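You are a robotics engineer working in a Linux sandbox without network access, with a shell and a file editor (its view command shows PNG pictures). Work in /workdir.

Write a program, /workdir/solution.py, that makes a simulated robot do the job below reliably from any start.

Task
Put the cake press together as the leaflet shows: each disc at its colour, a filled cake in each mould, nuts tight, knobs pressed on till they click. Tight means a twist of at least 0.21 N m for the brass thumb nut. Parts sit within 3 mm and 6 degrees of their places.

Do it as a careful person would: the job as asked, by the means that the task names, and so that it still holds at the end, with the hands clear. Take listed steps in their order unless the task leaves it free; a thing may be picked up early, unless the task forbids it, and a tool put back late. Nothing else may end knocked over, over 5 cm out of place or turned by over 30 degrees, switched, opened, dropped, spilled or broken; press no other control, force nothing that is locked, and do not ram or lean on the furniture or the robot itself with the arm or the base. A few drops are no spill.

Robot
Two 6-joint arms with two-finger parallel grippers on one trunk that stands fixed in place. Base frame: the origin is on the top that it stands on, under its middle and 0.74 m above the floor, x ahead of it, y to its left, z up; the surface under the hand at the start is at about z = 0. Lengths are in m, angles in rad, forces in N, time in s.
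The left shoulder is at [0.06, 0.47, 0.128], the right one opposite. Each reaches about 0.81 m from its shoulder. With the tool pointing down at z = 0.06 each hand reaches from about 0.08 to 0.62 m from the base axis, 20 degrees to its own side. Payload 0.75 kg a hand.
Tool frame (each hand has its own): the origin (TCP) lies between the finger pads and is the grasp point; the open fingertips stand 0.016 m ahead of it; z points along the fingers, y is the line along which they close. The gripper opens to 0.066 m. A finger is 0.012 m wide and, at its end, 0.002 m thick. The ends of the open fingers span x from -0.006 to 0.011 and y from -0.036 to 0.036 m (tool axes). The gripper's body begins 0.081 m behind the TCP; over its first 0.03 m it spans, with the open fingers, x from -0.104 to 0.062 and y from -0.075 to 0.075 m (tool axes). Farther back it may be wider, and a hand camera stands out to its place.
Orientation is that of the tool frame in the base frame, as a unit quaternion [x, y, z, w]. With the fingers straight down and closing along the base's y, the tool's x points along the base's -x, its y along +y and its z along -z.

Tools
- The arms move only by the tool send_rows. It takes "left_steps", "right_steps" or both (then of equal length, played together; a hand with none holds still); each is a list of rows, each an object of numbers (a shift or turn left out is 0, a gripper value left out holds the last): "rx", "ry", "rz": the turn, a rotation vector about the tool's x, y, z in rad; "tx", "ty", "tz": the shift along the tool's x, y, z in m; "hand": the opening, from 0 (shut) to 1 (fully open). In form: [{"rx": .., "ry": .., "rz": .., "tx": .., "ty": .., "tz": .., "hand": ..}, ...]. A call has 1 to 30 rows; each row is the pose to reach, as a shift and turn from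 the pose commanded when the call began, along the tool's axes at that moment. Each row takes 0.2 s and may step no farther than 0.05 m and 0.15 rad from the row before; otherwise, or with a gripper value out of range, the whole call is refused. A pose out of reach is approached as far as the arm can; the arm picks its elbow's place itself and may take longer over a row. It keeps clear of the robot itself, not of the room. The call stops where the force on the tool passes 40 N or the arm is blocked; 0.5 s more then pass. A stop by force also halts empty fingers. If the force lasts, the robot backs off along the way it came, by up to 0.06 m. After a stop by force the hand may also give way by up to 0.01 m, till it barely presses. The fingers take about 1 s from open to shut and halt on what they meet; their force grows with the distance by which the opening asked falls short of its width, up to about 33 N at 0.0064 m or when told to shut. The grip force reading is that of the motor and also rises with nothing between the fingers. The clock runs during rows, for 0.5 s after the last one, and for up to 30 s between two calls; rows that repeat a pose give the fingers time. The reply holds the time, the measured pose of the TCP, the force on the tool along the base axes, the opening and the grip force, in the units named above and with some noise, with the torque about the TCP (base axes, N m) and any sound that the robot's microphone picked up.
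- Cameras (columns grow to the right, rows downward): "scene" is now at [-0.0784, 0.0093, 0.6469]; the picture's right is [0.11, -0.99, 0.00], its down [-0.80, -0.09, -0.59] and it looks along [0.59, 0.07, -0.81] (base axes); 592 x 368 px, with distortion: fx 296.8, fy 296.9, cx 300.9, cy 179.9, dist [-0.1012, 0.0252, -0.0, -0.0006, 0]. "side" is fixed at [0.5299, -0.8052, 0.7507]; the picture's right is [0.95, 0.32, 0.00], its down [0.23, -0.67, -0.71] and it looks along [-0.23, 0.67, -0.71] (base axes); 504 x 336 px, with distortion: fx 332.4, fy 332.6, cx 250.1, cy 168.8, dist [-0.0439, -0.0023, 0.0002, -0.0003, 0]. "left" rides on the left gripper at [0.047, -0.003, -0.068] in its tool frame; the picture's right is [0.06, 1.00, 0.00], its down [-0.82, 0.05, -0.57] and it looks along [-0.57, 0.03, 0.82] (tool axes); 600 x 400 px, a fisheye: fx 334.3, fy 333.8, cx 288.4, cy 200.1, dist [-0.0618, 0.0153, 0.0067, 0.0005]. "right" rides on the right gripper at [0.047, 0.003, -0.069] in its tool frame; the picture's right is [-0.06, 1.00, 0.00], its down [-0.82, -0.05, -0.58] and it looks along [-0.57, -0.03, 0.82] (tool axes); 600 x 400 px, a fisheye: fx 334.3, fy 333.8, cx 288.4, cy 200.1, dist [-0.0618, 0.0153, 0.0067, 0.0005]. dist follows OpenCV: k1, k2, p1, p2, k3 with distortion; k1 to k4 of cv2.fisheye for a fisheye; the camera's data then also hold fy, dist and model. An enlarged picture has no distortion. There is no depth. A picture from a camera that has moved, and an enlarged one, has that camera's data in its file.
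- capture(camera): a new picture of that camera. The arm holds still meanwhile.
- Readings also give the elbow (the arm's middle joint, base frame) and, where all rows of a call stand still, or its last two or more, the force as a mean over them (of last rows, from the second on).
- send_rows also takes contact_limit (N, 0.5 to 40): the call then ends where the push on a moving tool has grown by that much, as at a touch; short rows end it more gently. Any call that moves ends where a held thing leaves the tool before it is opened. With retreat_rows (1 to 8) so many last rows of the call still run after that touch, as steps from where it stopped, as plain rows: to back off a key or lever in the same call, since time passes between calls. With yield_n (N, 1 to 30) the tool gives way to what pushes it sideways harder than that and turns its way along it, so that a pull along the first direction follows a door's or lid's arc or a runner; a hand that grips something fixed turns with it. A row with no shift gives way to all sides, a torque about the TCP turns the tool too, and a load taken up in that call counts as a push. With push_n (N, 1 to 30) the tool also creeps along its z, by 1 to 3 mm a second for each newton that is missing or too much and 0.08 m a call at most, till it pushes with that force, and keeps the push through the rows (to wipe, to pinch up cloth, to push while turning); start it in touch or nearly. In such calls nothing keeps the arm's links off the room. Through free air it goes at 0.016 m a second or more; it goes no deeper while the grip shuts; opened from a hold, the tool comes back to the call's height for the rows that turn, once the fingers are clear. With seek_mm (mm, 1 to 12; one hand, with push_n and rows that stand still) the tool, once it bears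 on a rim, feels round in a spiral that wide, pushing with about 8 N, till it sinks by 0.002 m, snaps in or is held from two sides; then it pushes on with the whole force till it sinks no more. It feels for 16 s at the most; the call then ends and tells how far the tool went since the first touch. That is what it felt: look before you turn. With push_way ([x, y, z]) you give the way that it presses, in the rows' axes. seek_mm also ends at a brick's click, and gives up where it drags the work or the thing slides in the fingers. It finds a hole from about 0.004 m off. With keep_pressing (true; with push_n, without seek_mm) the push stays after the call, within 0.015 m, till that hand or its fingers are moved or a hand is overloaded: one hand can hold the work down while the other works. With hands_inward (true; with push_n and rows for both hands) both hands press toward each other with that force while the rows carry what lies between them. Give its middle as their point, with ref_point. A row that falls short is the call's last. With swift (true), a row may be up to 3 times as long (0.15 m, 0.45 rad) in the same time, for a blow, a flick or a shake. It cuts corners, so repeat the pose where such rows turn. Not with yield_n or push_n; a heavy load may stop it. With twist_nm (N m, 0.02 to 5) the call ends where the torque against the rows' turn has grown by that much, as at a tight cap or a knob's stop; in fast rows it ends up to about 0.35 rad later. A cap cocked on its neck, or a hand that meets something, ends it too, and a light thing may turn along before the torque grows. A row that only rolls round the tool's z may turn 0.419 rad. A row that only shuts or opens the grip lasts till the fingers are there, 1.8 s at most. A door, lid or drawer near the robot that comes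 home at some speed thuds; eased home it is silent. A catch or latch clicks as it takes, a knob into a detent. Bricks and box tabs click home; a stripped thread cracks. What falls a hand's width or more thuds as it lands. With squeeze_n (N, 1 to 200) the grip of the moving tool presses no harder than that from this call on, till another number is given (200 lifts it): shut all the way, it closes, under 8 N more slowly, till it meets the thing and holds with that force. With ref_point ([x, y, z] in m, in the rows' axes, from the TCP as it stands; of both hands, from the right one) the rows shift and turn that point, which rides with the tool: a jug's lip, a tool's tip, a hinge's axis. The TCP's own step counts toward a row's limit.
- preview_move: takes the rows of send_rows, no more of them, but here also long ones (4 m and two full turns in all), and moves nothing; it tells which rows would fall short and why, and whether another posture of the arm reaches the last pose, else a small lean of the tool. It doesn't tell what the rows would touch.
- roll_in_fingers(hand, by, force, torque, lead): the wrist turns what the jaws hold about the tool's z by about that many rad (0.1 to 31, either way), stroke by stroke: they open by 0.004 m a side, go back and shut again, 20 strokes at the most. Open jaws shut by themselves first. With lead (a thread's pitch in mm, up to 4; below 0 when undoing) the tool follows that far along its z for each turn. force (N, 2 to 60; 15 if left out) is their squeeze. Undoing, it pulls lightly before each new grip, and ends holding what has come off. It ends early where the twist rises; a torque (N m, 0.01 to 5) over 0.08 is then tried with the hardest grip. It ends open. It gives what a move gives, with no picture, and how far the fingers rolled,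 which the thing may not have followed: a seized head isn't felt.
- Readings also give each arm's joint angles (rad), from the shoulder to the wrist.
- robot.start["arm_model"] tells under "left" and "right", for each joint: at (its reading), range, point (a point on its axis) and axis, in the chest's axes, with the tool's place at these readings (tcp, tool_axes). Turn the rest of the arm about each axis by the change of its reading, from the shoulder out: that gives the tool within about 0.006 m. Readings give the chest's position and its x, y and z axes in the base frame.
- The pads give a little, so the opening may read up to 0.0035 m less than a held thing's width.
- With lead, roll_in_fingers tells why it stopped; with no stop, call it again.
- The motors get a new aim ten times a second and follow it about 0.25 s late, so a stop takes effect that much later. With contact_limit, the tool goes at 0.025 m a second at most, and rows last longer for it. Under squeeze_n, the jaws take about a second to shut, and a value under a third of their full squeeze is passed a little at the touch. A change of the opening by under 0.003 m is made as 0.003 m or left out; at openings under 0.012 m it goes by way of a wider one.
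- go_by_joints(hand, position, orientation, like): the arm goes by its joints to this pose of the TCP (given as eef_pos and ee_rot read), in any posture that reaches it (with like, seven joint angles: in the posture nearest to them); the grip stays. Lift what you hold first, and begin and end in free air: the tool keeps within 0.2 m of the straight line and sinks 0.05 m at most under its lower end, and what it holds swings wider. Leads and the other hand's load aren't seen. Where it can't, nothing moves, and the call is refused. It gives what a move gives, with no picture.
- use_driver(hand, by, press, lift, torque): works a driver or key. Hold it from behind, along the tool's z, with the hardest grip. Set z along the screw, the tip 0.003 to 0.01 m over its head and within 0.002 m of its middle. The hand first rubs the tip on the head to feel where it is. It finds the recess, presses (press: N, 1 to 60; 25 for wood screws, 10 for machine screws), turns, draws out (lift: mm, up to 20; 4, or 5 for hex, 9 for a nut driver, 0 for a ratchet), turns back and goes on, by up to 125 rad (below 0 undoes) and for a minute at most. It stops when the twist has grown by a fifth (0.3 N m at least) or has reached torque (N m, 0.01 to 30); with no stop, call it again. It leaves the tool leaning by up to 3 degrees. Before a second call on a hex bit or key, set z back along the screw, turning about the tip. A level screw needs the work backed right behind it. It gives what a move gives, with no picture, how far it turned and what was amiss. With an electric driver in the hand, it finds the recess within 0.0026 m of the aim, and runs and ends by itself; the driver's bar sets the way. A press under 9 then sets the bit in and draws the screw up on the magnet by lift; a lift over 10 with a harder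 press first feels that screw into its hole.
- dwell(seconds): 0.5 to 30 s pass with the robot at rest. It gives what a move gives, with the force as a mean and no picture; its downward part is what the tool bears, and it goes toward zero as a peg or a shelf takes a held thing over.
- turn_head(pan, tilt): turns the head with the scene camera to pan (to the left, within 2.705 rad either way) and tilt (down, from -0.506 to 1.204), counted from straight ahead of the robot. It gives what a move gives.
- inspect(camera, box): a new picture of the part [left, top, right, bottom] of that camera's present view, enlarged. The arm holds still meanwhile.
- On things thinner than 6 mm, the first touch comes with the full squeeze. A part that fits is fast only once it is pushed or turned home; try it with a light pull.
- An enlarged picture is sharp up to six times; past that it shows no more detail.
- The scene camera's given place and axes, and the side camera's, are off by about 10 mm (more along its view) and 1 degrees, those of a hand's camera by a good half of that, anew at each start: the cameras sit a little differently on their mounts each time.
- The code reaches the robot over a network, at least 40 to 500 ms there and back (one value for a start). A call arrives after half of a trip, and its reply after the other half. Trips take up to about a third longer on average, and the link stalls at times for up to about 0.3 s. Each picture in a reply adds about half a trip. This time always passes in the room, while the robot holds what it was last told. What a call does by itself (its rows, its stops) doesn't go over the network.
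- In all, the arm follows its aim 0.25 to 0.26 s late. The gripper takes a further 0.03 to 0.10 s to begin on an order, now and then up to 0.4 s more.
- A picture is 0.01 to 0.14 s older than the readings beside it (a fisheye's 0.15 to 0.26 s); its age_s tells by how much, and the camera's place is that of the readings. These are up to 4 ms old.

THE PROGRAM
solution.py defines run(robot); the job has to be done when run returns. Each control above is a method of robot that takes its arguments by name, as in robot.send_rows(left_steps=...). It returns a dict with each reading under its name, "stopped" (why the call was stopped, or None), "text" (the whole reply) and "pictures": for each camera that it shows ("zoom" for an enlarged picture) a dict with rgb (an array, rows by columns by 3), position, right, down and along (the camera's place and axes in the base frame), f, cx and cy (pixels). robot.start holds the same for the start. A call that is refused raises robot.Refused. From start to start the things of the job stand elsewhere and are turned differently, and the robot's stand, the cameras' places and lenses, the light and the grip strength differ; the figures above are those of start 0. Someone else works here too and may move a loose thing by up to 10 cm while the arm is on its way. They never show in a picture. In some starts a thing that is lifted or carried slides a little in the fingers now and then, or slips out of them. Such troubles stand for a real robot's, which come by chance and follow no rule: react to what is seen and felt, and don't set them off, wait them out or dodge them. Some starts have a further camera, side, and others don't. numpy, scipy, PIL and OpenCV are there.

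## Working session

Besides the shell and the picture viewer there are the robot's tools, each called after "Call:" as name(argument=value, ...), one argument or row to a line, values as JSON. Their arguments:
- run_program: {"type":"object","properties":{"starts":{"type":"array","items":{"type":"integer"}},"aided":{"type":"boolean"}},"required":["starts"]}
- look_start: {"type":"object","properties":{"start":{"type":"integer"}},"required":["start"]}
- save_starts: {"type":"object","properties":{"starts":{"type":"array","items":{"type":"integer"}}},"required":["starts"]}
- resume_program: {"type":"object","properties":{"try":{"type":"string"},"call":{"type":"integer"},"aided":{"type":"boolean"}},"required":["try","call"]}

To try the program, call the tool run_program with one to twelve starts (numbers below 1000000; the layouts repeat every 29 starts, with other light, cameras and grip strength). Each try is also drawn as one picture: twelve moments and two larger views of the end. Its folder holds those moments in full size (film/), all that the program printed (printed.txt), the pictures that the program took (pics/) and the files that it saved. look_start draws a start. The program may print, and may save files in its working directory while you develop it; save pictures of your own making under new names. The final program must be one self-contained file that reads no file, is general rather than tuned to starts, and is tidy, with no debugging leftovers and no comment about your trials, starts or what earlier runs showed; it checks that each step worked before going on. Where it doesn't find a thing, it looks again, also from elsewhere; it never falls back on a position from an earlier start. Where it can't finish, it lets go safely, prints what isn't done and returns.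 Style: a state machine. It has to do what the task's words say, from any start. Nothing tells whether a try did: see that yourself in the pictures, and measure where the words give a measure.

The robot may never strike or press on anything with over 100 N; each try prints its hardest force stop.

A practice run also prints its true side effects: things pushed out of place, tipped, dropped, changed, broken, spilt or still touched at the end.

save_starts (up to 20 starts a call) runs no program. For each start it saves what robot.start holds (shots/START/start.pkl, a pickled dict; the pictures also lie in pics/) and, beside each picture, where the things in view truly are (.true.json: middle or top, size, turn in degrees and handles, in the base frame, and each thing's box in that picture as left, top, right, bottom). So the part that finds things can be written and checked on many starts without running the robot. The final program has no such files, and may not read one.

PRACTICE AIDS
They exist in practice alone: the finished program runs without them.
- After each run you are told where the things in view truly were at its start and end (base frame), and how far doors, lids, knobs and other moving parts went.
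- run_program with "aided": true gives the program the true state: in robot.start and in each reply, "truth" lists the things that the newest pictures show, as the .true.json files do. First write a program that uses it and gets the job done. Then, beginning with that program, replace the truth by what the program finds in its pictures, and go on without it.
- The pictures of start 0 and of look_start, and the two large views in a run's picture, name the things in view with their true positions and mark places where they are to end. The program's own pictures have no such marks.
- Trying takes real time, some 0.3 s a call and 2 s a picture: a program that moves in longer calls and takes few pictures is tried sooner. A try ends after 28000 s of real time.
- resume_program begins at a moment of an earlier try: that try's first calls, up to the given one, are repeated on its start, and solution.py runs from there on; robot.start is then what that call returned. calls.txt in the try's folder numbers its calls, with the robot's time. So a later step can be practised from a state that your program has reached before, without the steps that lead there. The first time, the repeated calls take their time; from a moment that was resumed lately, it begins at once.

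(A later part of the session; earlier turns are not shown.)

Call:
run_program(
  starts=[2],
  aided=true,
)

```text
start 2: the program ran to its end; ended at 2 s after 9 calls; force stops 0; side effects: none; picture: runs/003_start2/film.png
truly, at the start (base frame, m): red pattern disc middle [0.385, 0.237, 0.007], turned -86.0 degrees; tall ring mould middle [0.316, 0.391, 0.025], turned 176.0 degrees; filled cake middle [0.403, -0.272, 0.017], turned -87.0 degrees; plunger middle [0.009, -0.125, 0.057], turned 107.0 degrees; yellow pattern disc middle [0.388, 0.31, 0.007], turned 180.0 degrees; tall ring mould middle [0.472, 0.357, 0.025], turned 179.0 degrees; filled cake middle [0.478, -0.269, 0.017], turned -17.0 degrees; plunger middle [0.417, 0.116, 0.057], turned 123.0 degrees; green pattern disc middle [0.3, 0.317, 0.007], turned -84.0 degrees; tall ring mould middle [0.579, 0.461, 0.025], turned -28.0 degrees; filled cake middle [0.553, -0.265, 0.017], turned 53.0 degrees; plunger middle [0.403, -0.012, 0.057], turned -63.0 degrees; guide bar middle [0.127, 0.039, 0.006], turned -73.0 degrees; black knob middle [0.127, 0.26, 0.014], turned -76.0 degrees; black knob middle [0.215, 0.276, 0.014], turned -95.0 degrees; black knob middle [0.06, 0.345, 0.014], turned 86.0 degrees
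truly, at the end (base frame, m): red pattern disc middle [0.385, 0.237, 0.007], turned -86.0 degrees; tall ring mould middle [0.316, 0.391, 0.025], turned 176.0 degrees; filled cake middle [0.403, -0.272, 0.017], turned -87.0 degrees; plunger middle [0.009, -0.125, 0.057], turned 107.0 degrees; yellow pattern disc middle [0.388, 0.31, 0.007], turned 180.0 degrees; tall ring mould middle [0.472, 0.357, 0.025], turned 179.0 degrees; filled cake middle [0.478, -0.269, 0.017], turned -17.0 degrees; plunger middle [0.417, 0.116, 0.057], turned 123.0 degrees; green pattern disc middle [0.3, 0.317, 0.007], turned -84.0 degrees; tall ring mould middle [0.579, 0.461, 0.025], turned -28.0 degrees; filled cake middle [0.553, -0.265, 0.017], turned 53.0 degrees; plunger middle [0.403, -0.012, 0.057], turned -63.0 degrees; guide bar middle [0.127, 0.039, 0.006], turned -73.0 degrees; black knob middle [0.127, 0.26, 0.014], turned -76.0 degrees; black knob middle [0.215, 0.276, 0.014], turned -95.0 degrees; black knob middle [0.06, 0.345, 0.014], turned 86.0 degrees
   ]), 'down': array([-0.6398, -0.0638, -0.7659]), 'along': array([ 0.7621,  0.076 , -0.643 ]), 'f': 1716.1, 'cx': -18.8, 'cy': 25.9, 'age_s': 0.056, 'rgb': (373, 592, 3)}
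5.25 times; it has an f, cx and cy of its own
[{'name': 'red pattern disc', 'centre': [0.385, 0.237, 0.007], 'size': [0.051, 0.051, 0.014], 'yaw': -86.0, 'tilt': 0, 'foot_top_z': [0.0, 0.014]}, {'name': 'tall ring mould', 'centre': [0.316, 0.391, 0.025], 'size': [0.058, 0.058, 0.05], 'yaw': 176.0, 'tilt': 0, 'foot_top_z': [0.0, 0.05]}, {'name': 'filled cake', 'centre': [0.403, -0.272, 0.017], 'size': [0.048, 0.048, 0.026], 'yaw': -87.0, 'tilt': 0, 'foot_top_z': [0.004, 0.03]}, {'name': 'plunger', 'centre': [0.009, -0.125, 0.057], 'size': [0.051, 0.051, 0.114], 'yaw': 107.0, 'tilt': 0, 'foot_top_z': [0.0, 0.114]}, {'name': 'yellow pattern disc', 'centre': [0.388, 0.31, 0.007], 'size': [0.051, 0.051, 0.014], 'yaw': 180.0, 'tilt': 0, 'foot_top_z': [0.0, 0.014]}, {'name': 'tall ring mould', 'centre': [0.472, 0.357, 0.025], 'size': [0.058, 0.058, 0.05], 'yaw': 179.0, 'tilt': 0, 'foot_top_z': [0.0, 0.05]}, {'name': 'filled cake', 'centre': [0.478, -0.269, 0.017], 'size': [0.048, 0.048, 0.026], 'yaw': -17.0, 'tilt': 0, 'foot_top_z': [0.004, 0.03]}, {'name': 'plunger', 'centre': [0.417, 0.116, 0.057], 'size': [0.051, 0.051, 0.114], 'yaw': 123.0, 'tilt': 0, 'foot_top_z': [0.0, 0.114]}, {'name': 'green pattern disc', 'centre': [0.3, 0.317, 0.007], 'size': [0.051, 0.051, 0.014], 'yaw': -84.0, 'tilt': 0, 'foot_top_z': [0.0, 0.014]}, {'name': 'tall ring mould', 'centre': [0.579, 0.461, 0.025], 'size': [0.058, 0.058, 0.05], 'yaw': -28.0, 'tilt': 0, 'foot_top_z': [0.0, 0.05]}, {'name': 'filled cake', 'centre': [0.553, -0.265, 0.017], 'size': [0.048, 0.048, 0.026], 'yaw': 53.0, 'tilt': 0, 'foot_top_z': [0.004, 0.03]}, {'name': 'plunger', 'centre': [0.403, -0.012, 0.057], 'size': [0.051, 0.051, 0.114], 'yaw': -63.0, 'tilt': 0, 'foot_top_z': [0.0, 0.114]}, {'name': 'guide bar', 'centre':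 [0.127, 0.039, 0.006], 'size': [0.31, 0.032, 0.012], 'yaw': -73.0, 'tilt': 0, 'foot_top_z': [0.0, 0.012]}, {'name': 'black knob', 'centre': [0.127, 0.26, 0.014], 'size': [0.032, 0.032, 0.027], 'yaw': -76.0, 'tilt': 0, 'foot_top_z': [0.0, 0.027]}, {'name': 'black knob', 'centre': [0.215, 0.276, 0.014], 'size': [0.032, 0.032, 0.027], 'yaw': -95.0, 'tilt': 0, 'foot_top_z': [0.0, 0.027]}, {'name': 'black knob', 'centre': [0.06, 0.345, 0.014], 'size': [0.032, 0.032, 0.027], 'yaw': 86.0, 'tilt': 0, 'foot_top_z': [0.0, 0.027]}]
```

```bash
cd /workdir; ls runs runs/003_start2 runs/003_start2/*/; cat runs/003_start2/calls.txt; grep -v "pattern disc" runs/003_start2/printed.txt | cut -c1-400 | head -50
```

```text
runs:
003_start2

runs/003_start2:
calls.txt
film
film.png
pics
printed.txt
solution.py

runs/003_start2/film/:
00_0s.png
01_0s.png
02_0s.png
03_1s.png
04_1s.png
05_1s.png
06_1s.png
07_1s.png
08_1s.png
09_2s.png
10_2s.png
11_2s.png

runs/003_start2/pics/:
000_left.json
000_left.png
000_right.json
000_right.png
000_scene.json
000_scene.png
000_side.json
000_side.png
002_scene.json
002_scene.png
003_zoom.json
003_zoom.png
004_zoom.json
004_zoom.png
005_zoom.json
005_zoom.png
006_zoom.json
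006_zoom.png
007_zoom.json
007_zoom.png
008_zoom.json
008_zoom.png
009_zoom.json
009_zoom.png
1 1.3 s turn_head
2 1.4 s capture
3 1.5 s inspect
4 1.7 s inspect
5 1.8 s inspect
6 1.9 s inspect
7 2.1 s inspect
8 2.2 s inspect
9 2.3 s inspect
clock: 1.3
left_eef_pos: [0.347, 0.3801, 0.3087]
left_ee_rot: [0.0, 1.0, 0.001, -0.004]
left_contact_force: [4.8, -0.8, 6.1]
left_moment: [0.1, 0.36, -0.01]
left_gripper_width: 0.066
left_gripper_force: 0.0
left_joint angles: [0.304, -0.157, 0.0, 1.477, 0.0, 1.831, 0.302]
left_elbow: [0.0721, 0.466, 0.4341]
right_eef_pos: [0.3004, -0.4701, 0.3265]
right_ee_rot: [-0.002, 1.0, -0.001, -0.004]
right_contact_force: [0.0, 1.3, -2.3]
right_moment: [-0.04, -0.3, 0.01]
right_gripper_width: 0.066
right_gripper_force: 0.0
right_joint angles: [0.002, -0.337, 0.0, 1.585, -0.002, 1.901, -0.003]
right_elbow: [0.0168, -0.4699, 0.431]
chest position: [0.0001, 0.0001, 0.128]
chest axes: [[1.0, 0.0, 0.0], [0.0, 1.0, 0.0], [0.0, 0.0, 1.0]]
head pan, tilt: [0.099, 0.698] []
taken
{'position': array([-0.0639,  0.0096,  0.6686]), 'right': array([ 0.0992, -0.9951,  0.    ]), 'down': array([-0.6398, -0.0638, -0.7659]), 'along': array([ 0.7621,  0.076 , -0.643 ]), 'f': 627.0, 'cx': 277.4, 'cy': 236.2, 'age_s': 0.033, 'rgb': (373, 592, 3)}
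{'position': array([-0.0639,  0.0096,  0.6686]), 'right': array([ 0.0992, -0.9951,  0.    ]), 'down': array([-0.6398, -0.0638, -0.7659]), 'along': array([ 0.7621,  0.076 , -0.643 ]), 'f': 1705.3, 'cx': 459.7, 'cy': 529.2, 'age_s': 0.03, 'rgb': (373, 592, 3)}
{'position': array([-0.0639,  0.0096,  0.6686]), 'right': array([ 0.0992, -0.9951,  0.    ]), 'down': array([-0.6398, -0.0638, -0.7659]), 'along': array([ 0.7621,  0.076 , -0.643 ]), 'f': 1692.5, 'cx': -16.1, 'cy': 528.1, 'age_s': 0.026, 'rgb': (373, 592, 3)}
{'position': array([-0.0639,  0.0096,  0.6686]), 'right': array([ 0.0992, -0.9951,  0.    ]), 'down': array([-0.6398, -0.0638, -0.7659]), 'along': array([ 0.7621,  0.076 , -0.643 ]), 'f': 1729.2, 'cx': 460.9, 'cy': 266.1, 'age_s': 0.056, 'rgb': (373, 592, 3)}
{'position': array([-0.0639,  0.0096,  0.6686]), 'right': array([ 0.0992, -0.9951,  0.    ]), 'down': array([-0.6398, -0.0638, -0.7659]), 'along': array([ 0.7621,  0.076 , -0.643 ]), 'f': 1720.4, 'cx': -19.2, 'cy': 266.2, 'age_s': 0.053, 'rgb': (373, 592, 3)}
{'position': array([-0.0639,  0.0096,  0.6686]), 'right': array([ 0.0992, -0.9951,  0.    ]), 'down': array([-0.6398, -0.0638, -0.7659]), 'along': array([ 0.7621,  0.076 , -0.643 ]), 'f': 1726.9, 'cx': 460.9, 'cy': 26.0, 'age_s': 0.026, 'rgb': (373, 592, 3)}
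{'position': array([-0.0639,  0.0096,  0.6686]), 'right': array([ 0.0992, -0.9951,  0.    ]), 'down': array([-0.6398, -0.0638, -0.7659]), 'along': array([ 0.7621,  0.076 , -0.643 ]), 'f': 1716.1, 'cx': -18.8, 'cy': 25.9, 'age_s': 0.056, 'rgb': (373, 592, 3)}
5.25 times; it has an f, cx and cy of its own
```

```bash
cd /workdir; cat > dev/tile.py <<'E'
import sys, cv2, numpy as np
# usage: tile.py out cols scale files...
out,cols,sc=sys.argv[1],int(sys.argv[2]),float(sys.argv[3])
ims=[]
for f in sys.argv[4:]:
    im=cv2.imread(f); im=cv2.resize(im,None,fx=sc,fy=sc,interpolation=cv2.INTER_AREA if sc<1 else cv2.INTER_CUBIC)
    cv2.putText(im,f.split('/')[-1][:-4],(3,14),0,0.45,(0,255,255),1); ims.append(im)
h=max(i.shape[0] for i in ims); w=max(i.shape[1] for i in ims)
rows=-(-len(ims)//cols)
M=np.zeros((rows*h,cols*w,3),np.uint8)
for k,i in enumerate(ims): M[k//cols*h:k//cols*h+i.shape[0],k%cols*w:k%cols*w+i.shape[1]]=i
cv2.imwrite(out,M)
E
python3 dev/tile.py view/a.png 2 1.3 runs/003_start2/pics/00[4-7]_zoom.png
```

```text
(no output)
```

View /workdir/view/a.png

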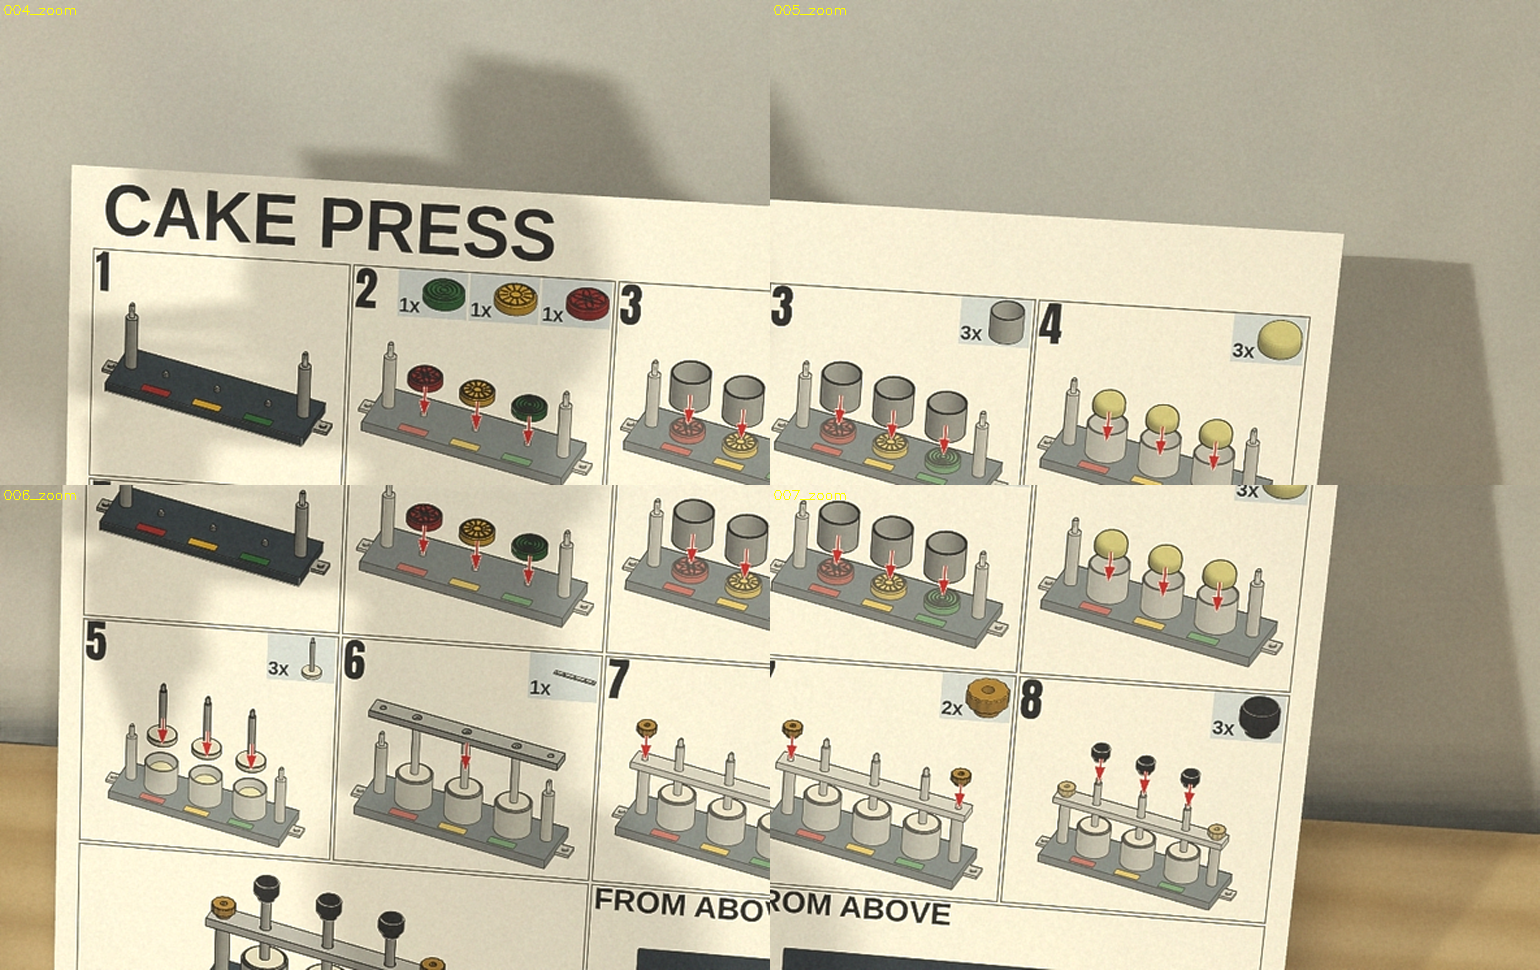

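```bash
cd /workdir
cat > solution.py <<'E'
import numpy as np, pickle, cv2
def proj(p,X):
    d=np.array(X)-p['position']; x,y,z=d@p['right'],d@p['down'],d@p['along']
    x/=z;y/=z;r2=x*x+y*y;k=p['dist'];s=1+k[0]*r2+k[1]*r2*r2
    return p['cx']+p['f']*x*s,p['cy']+p['f']*y*s
def run(robot):
    S=robot.start['pictures']
    pts=[[0.388,0.28,0.007],[0.316,0.391,0.025],[0.44,-0.27,0.02],[0.417,0.116,0.057],[0.215,0.276,0.014],[0.225,-0.125,0.01],[0.29,-0.09,0.055],[0.29,0.05,0.02],[0.29,0.19,0.055],[0.16,-0.07,0.01]]
    for cam in ('scene','side'):
        for X in pts:
            u,v=proj(S[cam],X)
            w,h=(50,31) if cam=='scene' else (42,28)
            r=robot.inspect(camera=cam,box=[int(u-w),int(v-h),int(u+w),int(v+h)])
    print(r['text'])
E
```

```text
(no output)
```

Call:
run_program(
  starts=[2],
)

```text
start 2: the program ran to its end; ended at 3 s after 20 calls; force stops 0; side effects: none; picture: runs/004_start2/film.png
truly, at the start (base frame, m): red pattern disc middle [0.385, 0.237, 0.007], turned -86.0 degrees; tall ring mould middle [0.316, 0.391, 0.025], turned 176.0 degrees; filled cake middle [0.403, -0.272, 0.017], turned -87.0 degrees; plunger middle [0.009, -0.125, 0.057], turned 107.0 degrees; yellow pattern disc middle [0.388, 0.31, 0.007], turned 180.0 degrees; tall ring mould middle [0.472, 0.357, 0.025], turned 179.0 degrees; filled cake middle [0.478, -0.269, 0.017], turned -17.0 degrees; plunger middle [0.417, 0.116, 0.057], turned 123.0 degrees; green pattern disc middle [0.3, 0.317, 0.007], turned -84.0 degrees; tall ring mould middle [0.579, 0.461, 0.025], turned -28.0 degrees; filled cake middle [0.553, -0.265, 0.017], turned 53.0 degrees; plunger middle [0.403, -0.012, 0.057], turned -63.0 degrees;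 guide bar middle [0.127, 0.039, 0.006], turned -73.0 degrees; black knob middle [0.127, 0.26, 0.014], turned -76.0 degrees; black knob middle [0.215, 0.276, 0.014], turned -95.0 degrees; black knob middle [0.06, 0.345, 0.014], turned 86.0 degrees
truly, at the end (base frame, m): red pattern disc middle [0.385, 0.237, 0.007], turned -86.0 degrees; tall ring mould middle [0.316, 0.391, 0.025], turned 176.0 degrees; filled cake middle [0.403, -0.272, 0.017], turned -87.0 degrees; plunger middle [0.009, -0.125, 0.057], turned 107.0 degrees; yellow pattern disc middle [0.388, 0.31, 0.007], turned 180.0 degrees; tall ring mould middle [0.472, 0.357, 0.025], turned 179.0 degrees; filled cake middle [0.478, -0.269, 0.017], turned -17.0 degrees; plunger middle [0.417, 0.116, 0.057], turned 123.0 degrees; green pattern disc middle [0.3, 0.317, 0.007], turned -84.0 degrees; tall ring mould middle [0.579, 0.461, 0.025], turned -28.0 degrees; filled cake middle [0.553, -0.265, 0.017], turned 53.0 degrees; plunger middle [0.403, -0.012, 0.057], turned -63.0 degrees; guide bar middle [0.127, 0.039, 0.006], turned -73.0 degrees; black knob middle [0.127, 0.26, 0.014], turned -76.0 degrees; black knob middle [0.215, 0.276, 0.014], turned -95.0 degrees; black knob middle [0.06, 0.345, 0.014], turned 86.0 degrees
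5.90 times; it has an f, cx and cy of its own
```

```bash
cd /workdir; python3 dev/tile.py view/a.png 3 1 runs/004_start2/pics/00[1-9]_zoom.png; python3 dev/tile.py view/b.png 3 1 runs/004_start2/pics/01[1-9]_zoom.png
```

```text
(no output)
```

View /workdir/view/a.png

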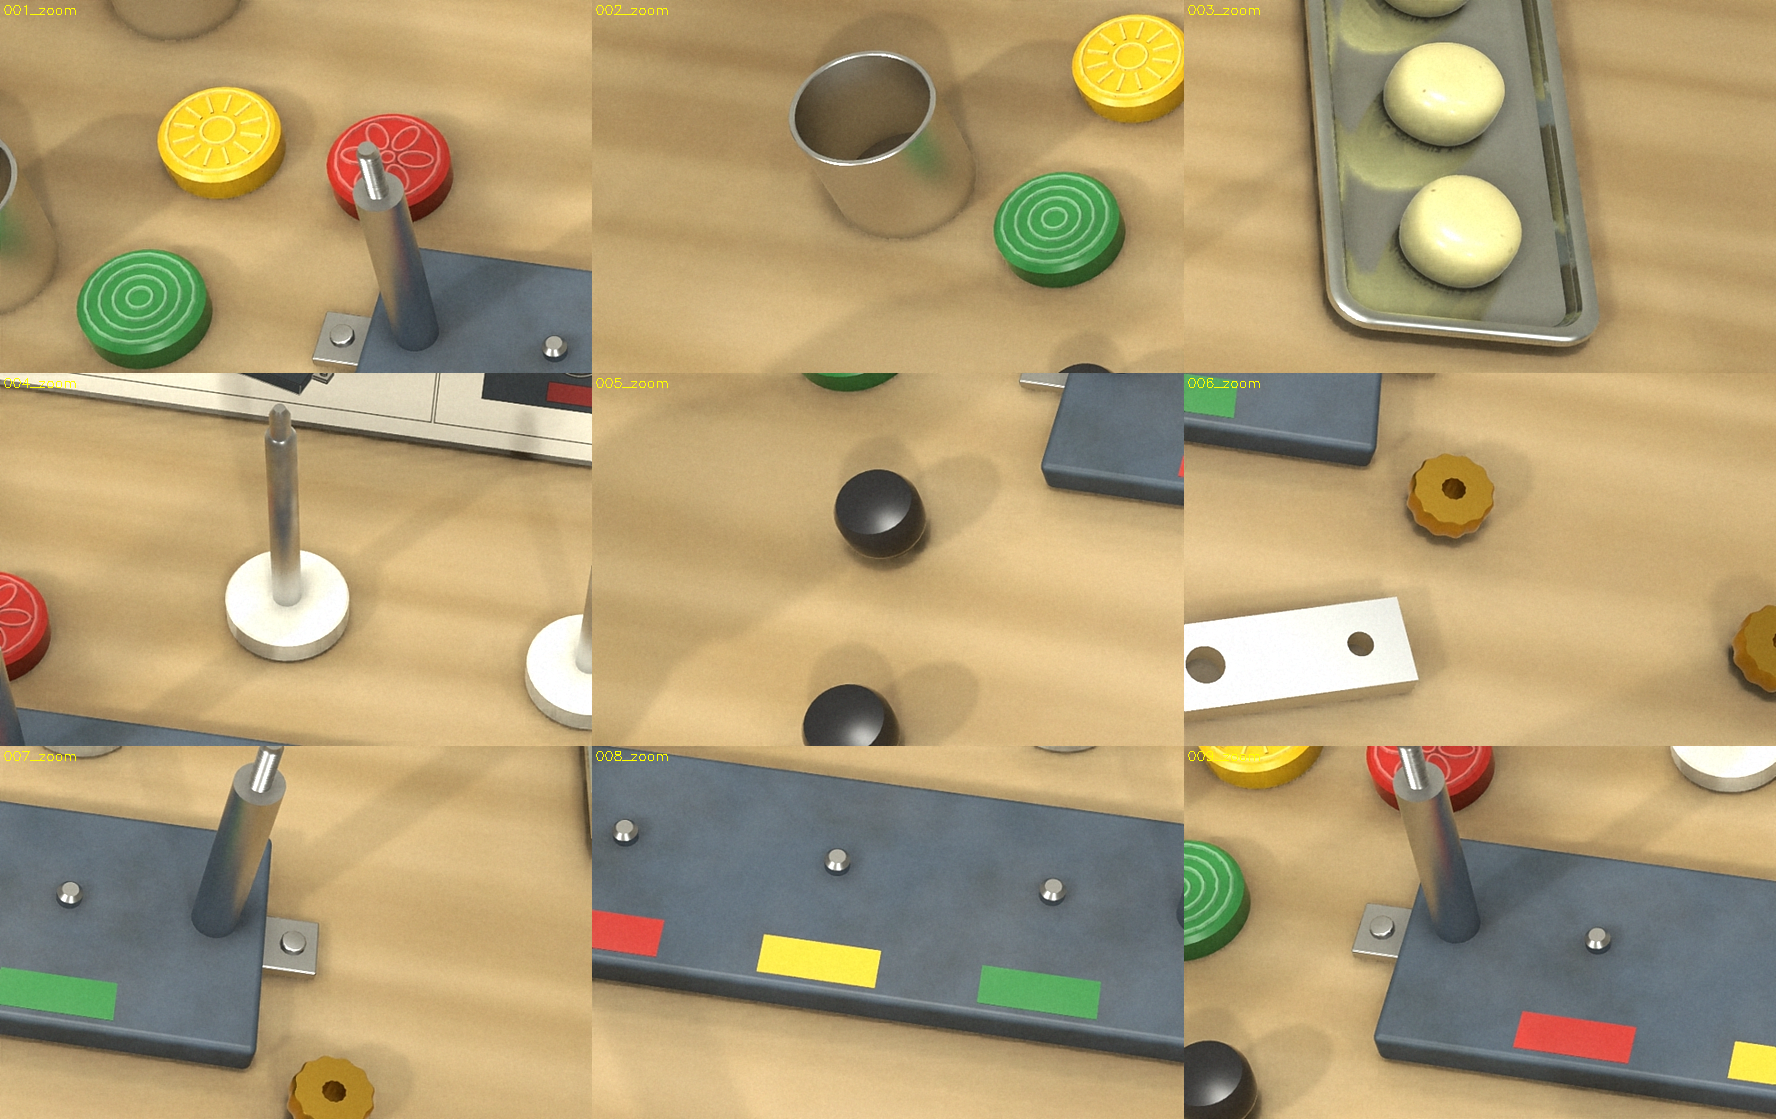

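View /workdir/view/b.png

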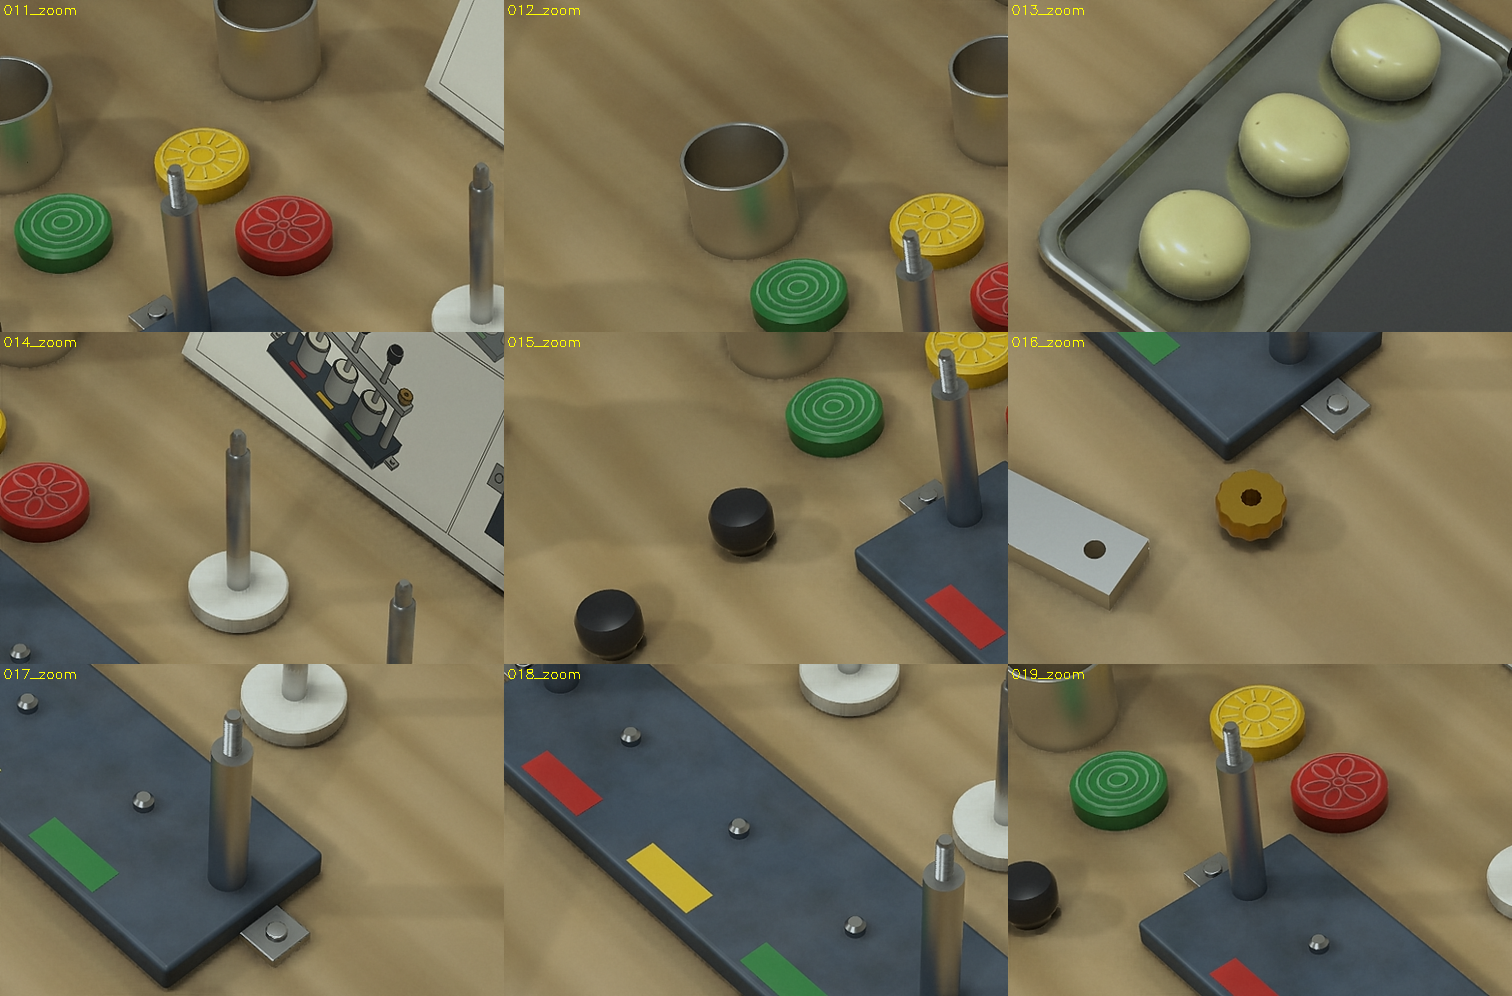

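```bash
cd /workdir; python3 - <<'E'
import json,collections,numpy as np
S=collections.defaultdict(set); P=collections.defaultdict(list)
for s in range(29):
    seen=set()
    for c in ('scene','side','left','right'):
        for t in json.load(open(f'shots/{s}/pics/000_{c}.true.json'))['things']:
            k=(t['name'],tuple(t['centre']))
            if k in seen: continue
            seen.add(k); S[t['name']].add(tuple(t['size'])); P[t['name']].append(t['centre']+[t['yaw']])
for n in S:
    p=np.array(P[n]); 
    dl=np.hypot(p[:,0]-.06,p[:,1]-.47); dr=np.hypot(p[:,0]-.06,p[:,1]+.47)
    print(n,S[n],len(p),p.min(0),p.max(0),'L %.2f %.2f R %.2f %.2f'%(dl.min(),dl.max(),dr.min(),dr.max()))
import pickle
for s in (0,1,2,3):
    d=pickle.load(open(f'shots/{s}/start.pkl','rb'))
    for c in ('left','right','scene'):
        p=d['pictures'][c]; print(s,c,p['f'],p['fy'],p['cx'],p['cy'],p['dist'],p['rgb'].shape)
E
cat > solution.py <<'E'
import numpy as np, pickle, time
from scipy.spatial.transform import Rotation as Rot
LOG=[]
def run(robot):
    def call(name,**kw):
        t=time.time()
        r=getattr(robot,name)(**kw)
        LOG.append((name,kw,{k:v for k,v in r.items() if k!='pictures'},list(r['pictures']),time.time()-t))
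        return r
    r=call('go_by_joints',hand='left',position=[0.28,0.10,0.2],orientation=[0,1,0,0])
    print(r['text'])
    r=call('dwell',seconds=2); print(r['text'])
    r=call('capture',camera='left'); print(r.keys())
    for ax in ('tx','ty','tz'):
        for sg,n in ((1,12),(-1,24),(1,12)):
            for i in range(n):
                r=call('send_rows',left_steps=[{ax:sg*0.001}])
    print(r['text'],list(r['pictures']))
    r=call('dwell',seconds=5)
    r=call('dwell',seconds=5)
    for h in (0.75,0.5,0.25,0):
        r=call('send_rows',left_steps=[{'hand':h}]); print(r['left_gripper_width'],r['left_gripper_force'])
        r=call('capture',camera='left')
    call('capture',camera='scene')
    call('inspect',camera='scene',box=[190,0,390,140])
    call('inspect',camera='side',box=[190,0,330,100])
    pickle.dump(LOG,open('log.pkl','wb'))
E
```

```text
red pattern disc {(0.051, 0.051, 0.014)} 29 [ 2.10e-01  6.90e-02  7.00e-03 -1.67e+02] [4.40e-01 3.75e-01 7.00e-03 1.73e+02] L 0.28 0.54 R 0.63 0.90
tall ring mould {(0.058, 0.058, 0.05)} 87 [ 1.69e-01  2.20e-01  2.50e-02 -1.77e+02] [6.38e-01 5.51e-01 2.50e-02 1.79e+02] L 0.15 0.59 R 0.78 1.07
filled cake {(0.048, 0.048, 0.026)} 87 [ 2.15e-01 -5.27e-01  1.70e-02 -1.24e+02] [ 5.53e-01 -2.65e-01  1.70e-02  8.10e+01] L 0.79 1.02 R 0.17 0.53
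plunger {(0.051, 0.051, 0.114)} 87 [-8.00e-03 -3.52e-01  5.70e-02 -1.72e+02] [6.04e-01 1.16e-01 5.70e-02 1.80e+02] L 0.37 0.99 R 0.14 0.69
yellow pattern disc {(0.051, 0.051, 0.014)} 29 [ 3.34e-01  4.20e-02  7.00e-03 -1.62e+02] [5.88e-01 3.48e-01 7.00e-03 1.80e+02] L 0.36 0.59 R 0.62 0.92
green pattern disc {(0.051, 0.051, 0.014)} 29 [ 1.53e-01  9.10e-02  7.00e-03 -1.67e+02] [3.72e-01 3.84e-01 7.00e-03 1.52e+02] L 0.18 0.45 R 0.57 0.87
guide bar {(0.31, 0.032, 0.012)} 29 [ 9.70e-02 -9.90e-02  6.00e-03 -1.05e+02] [4.25e-01 8.40e-02 6.00e-03 1.01e+02] L 0.41 0.62 R 0.38 0.60
black knob {(0.032, 0.032, 0.027)} 87 [-6.10e-02  3.50e-02  1.40e-02 -1.73e+02] [3.13e-01 4.56e-01 1.40e-02 1.80e+02] L 0.12 0.44 R 0.51 0.95
0 left 334.3 333.8 288.4 200.1 [-0.0618  0.0153  0.0067  0.0005] (400, 600, 3)
0 right 334.3 333.8 288.4 200.1 [-0.0618  0.0153  0.0067  0.0005] (400, 600, 3)
0 scene 296.8 296.9 300.9 179.9 [-0.1012  0.0252 -0.     -0.0006  0.    ] (368, 592, 3)
1 left 334.3 333.8 288.4 200.1 [-0.0618  0.0153  0.0067  0.0005] (400, 600, 3)
1 right 334.3 333.8 288.4 200.1 [-0.0618  0.0153  0.0067  0.0005] (400, 600, 3)
1 scene 248.9 248.9 300.9 179.9 [-0.1012  0.0252 -0.     -0.0006  0.    ] (368, 592, 3)
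2 left 334.3 333.8 288.4 200.1 [-0.0618  0.0153  0.0067  0.0005] (400, 600, 3)
2 right 334.3 333.8 288.4 200.1 [-0.0618  0.0153  0.0067  0.0005] (400, 600, 3)
2 scene 326.9 326.9 300.9 179.9 [-0.1012  0.0252 -0.     -0.0006  0.    ] (368, 592, 3)
3 left 334.3 333.8 288.4 200.1 [-0.0618  0.0153  0.0067  0.0005] (400, 600, 3)
3 right 334.3 333.8 288.4 200.1 [-0.0618  0.0153  0.0067  0.0005] (400, 600, 3)
3 scene 284.2 284.2 300.9 179.9 [-0.1012  0.0252 -0.     -0.0006  0.    ] (368, 592, 3)
```

Call:
run_program(
  starts=[2],
)

```text
start 2: the program ran to its end; ended at 135 s after 160 calls; force stops 0; side effects: none; picture: runs/005_start2/film.png
truly, at the start (base frame, m): red pattern disc middle [0.385, 0.237, 0.007], turned -86.0 degrees; tall ring mould middle [0.316, 0.391, 0.025], turned 176.0 degrees; filled cake middle [0.403, -0.272, 0.017], turned -87.0 degrees; plunger middle [0.009, -0.125, 0.057], turned 107.0 degrees; yellow pattern disc middle [0.388, 0.31, 0.007], turned 180.0 degrees; tall ring mould middle [0.472, 0.357, 0.025], turned 179.0 degrees; filled cake middle [0.478, -0.269, 0.017], turned -17.0 degrees; plunger middle [0.417, 0.116, 0.057], turned 123.0 degrees; green pattern disc middle [0.3, 0.317, 0.007], turned -84.0 degrees; tall ring mould middle [0.579, 0.461, 0.025], turned -28.0 degrees; filled cake middle [0.553, -0.265, 0.017], turned 53.0 degrees; plunger middle [0.403, -0.012, 0.057], turned -63.0 degrees; guide bar middle [0.127, 0.039, 0.006], turned -73.0 degrees; black knob middle [0.127, 0.26, 0.014], turned -76.0 degrees; black knob middle [0.215, 0.276, 0.014], turned -95.0 degrees; black knob middle [0.06, 0.345, 0.014], turned 86.0 degrees
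truly, at the end (base frame, m): red pattern disc middle [0.385, 0.237, 0.007], turned -86.0 degrees; tall ring mould middle [0.316, 0.391, 0.025], turned 176.0 degrees; filled cake middle [0.403, -0.272, 0.017], turned -87.0 degrees; plunger middle [0.009, -0.125, 0.057], turned 107.0 degrees; yellow pattern disc middle [0.388, 0.31, 0.007], turned 180.0 degrees; tall ring mould middle [0.472, 0.357, 0.025], turned 179.0 degrees; filled cake middle [0.478, -0.269, 0.017], turned -17.0 degrees; plunger middle [0.417, 0.116, 0.057], turned 123.0 degrees; green pattern disc middle [0.3, 0.317, 0.007], turned -84.0 degrees; tall ring mould middle [0.579, 0.461, 0.025], turned -28.0 degrees; filled cake middle [0.553, -0.265, 0.017], turned 53.0 degrees; plunger middle [0.403, -0.012, 0.057], turned -63.0 degrees; guide bar middle [0.127, 0.039, 0.006], turned -73.0 degrees; black knob middle [0.127, 0.26, 0.014], turned -76.0 degrees; black knob middle [0.215, 0.276, 0.014], turned -95.0 degrees; black knob middle [0.06, 0.345, 0.014], turned 86.0 degrees
.2793, 0.1046, 0.195]
left_ee_rot: [0.001, 1.0, 0.008, -0.005]
left_contact_force: [-7.9, 14.0, -4.3]
left_moment: [0.3, 0.16, -0.05]
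left_gripper_width: 0.066
left_gripper_force: 0.1
left_joint angles: [1.03, 0.243, 0.0, 1.361, 0.0, 1.557, 1.028]
left_elbow: [0.1269, 0.358, 0.4049]
right_eef_pos: [0.3003, -0.4701, 0.3265]
right_ee_rot: [-0.002, 1.0, -0.001, -0.004]
right_contact_force: [-1.1, 0.4, -0.5]
right_moment: [-0.04, -0.29, -0.01]
right_gripper_width: 0.066
right_gripper_force: 0.1
right_joint angles: [0.002, -0.337, 0.0, 1.585, -0.002, 1.901, -0.003]
right_elbow: [0.0168, -0.4699, 0.431]
chest position: [0.0001, 0.0001, 0.128]
chest axes: [[1.0, 0.0, 0.0], [0.0, 1.0, 0.0], [0.0, 0.0, 1.0]]
head pan, tilt: [0.161, 1.107]
clock: 4.2
left_eef_pos: [0.2793, 0.1034, 0.1952]
left_ee_rot: [0.001, 1.0, 0.007, -0.004]
left_contact_force: [-5.5, 11.0, -2.8]
left_mean force: [-6.37, 12.12, -3.67]
left_moment: [0.25, 0.19, -0.03]
left_gripper_width: 0.066
left_gripper_force: 0.0
left_joint angles: [1.031, 0.244, 0.0, 1.36, 0.0, 1.555, 1.028]
left_elbow: [0.1269, 0.358, 0.4049]
right_eef_pos: [0.3003, -0.4701, 0.3265]
right_ee_rot: [-0.002, 1.0, -0.001, -0.004]
right_contact_force: [0.2, 1.3, -1.1]
right_mean force: [-0.41, 0.63, -0.94]
right_moment: [-0.03, -0.2, 0.0]
right_gripper_width: 0.066
right_gripper_force: 0.0
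right_joint angles: [0.002, -0.337, 0.0, 1.585, -0.002, 1.901, -0.003]
right_elbow: [0.0168, -0.4699, 0.431]
chest position: [0.0001, 0.0001, 0.128]
chest axes: [[1.0, 0.0, 0.0], [0.0, 1.0, 0.0], [0.0, 0.0, 1.0]]
head pan, tilt: [0.161, 1.107]
dict_keys(['stopped', 'text', 'taken', 'pictures'])
clock: 118.6
left_eef_pos: [0.2804, 0.099, 0.1896]
left_ee_rot: [0.0, 1.0, 0.011, -0.007]
left_contact_force: [5.6, -10.0, 4.9]
left_moment: [0.34, 0.2, 0.02]
left_gripper_width: 0.066
left_gripper_force: 0.1
left_joint angles: [1.033, 0.269, 0.0, 1.344, 0.0, 1.555, 1.033]
left_elbow: [0.1298, 0.3521, 0.4021]
right_eef_pos: [0.3, -0.4703, 0.3263]
right_ee_rot: [-0.002, 1.0, -0.001, -0.005]
right_contact_force: [0.3, -0.8, 0.6]
right_moment: [0.04, 0.0, -0.03]
right_gripper_width: 0.066
right_gripper_force: 0.2
right_joint angles: [0.0, -0.335, 0.0, 1.583, -0.002, 1.904, -0.003]
right_elbow: [0.018, -0.4702, 0.4311]
left joints allow a turn about the tool's z of: [4.014, -1.92]
chest position: [0.0001, 0.0001, 0.128]
chest axes: [[1.0, 0.0, 0.0], [0.0, 1.0, 0.0], [0.0, 0.0, 1.0]]
head pan, tilt: [0.161, 1.107] []
0.0499 0.0
0.033 0.1
0.0161 0.1
0.0 25.5
```

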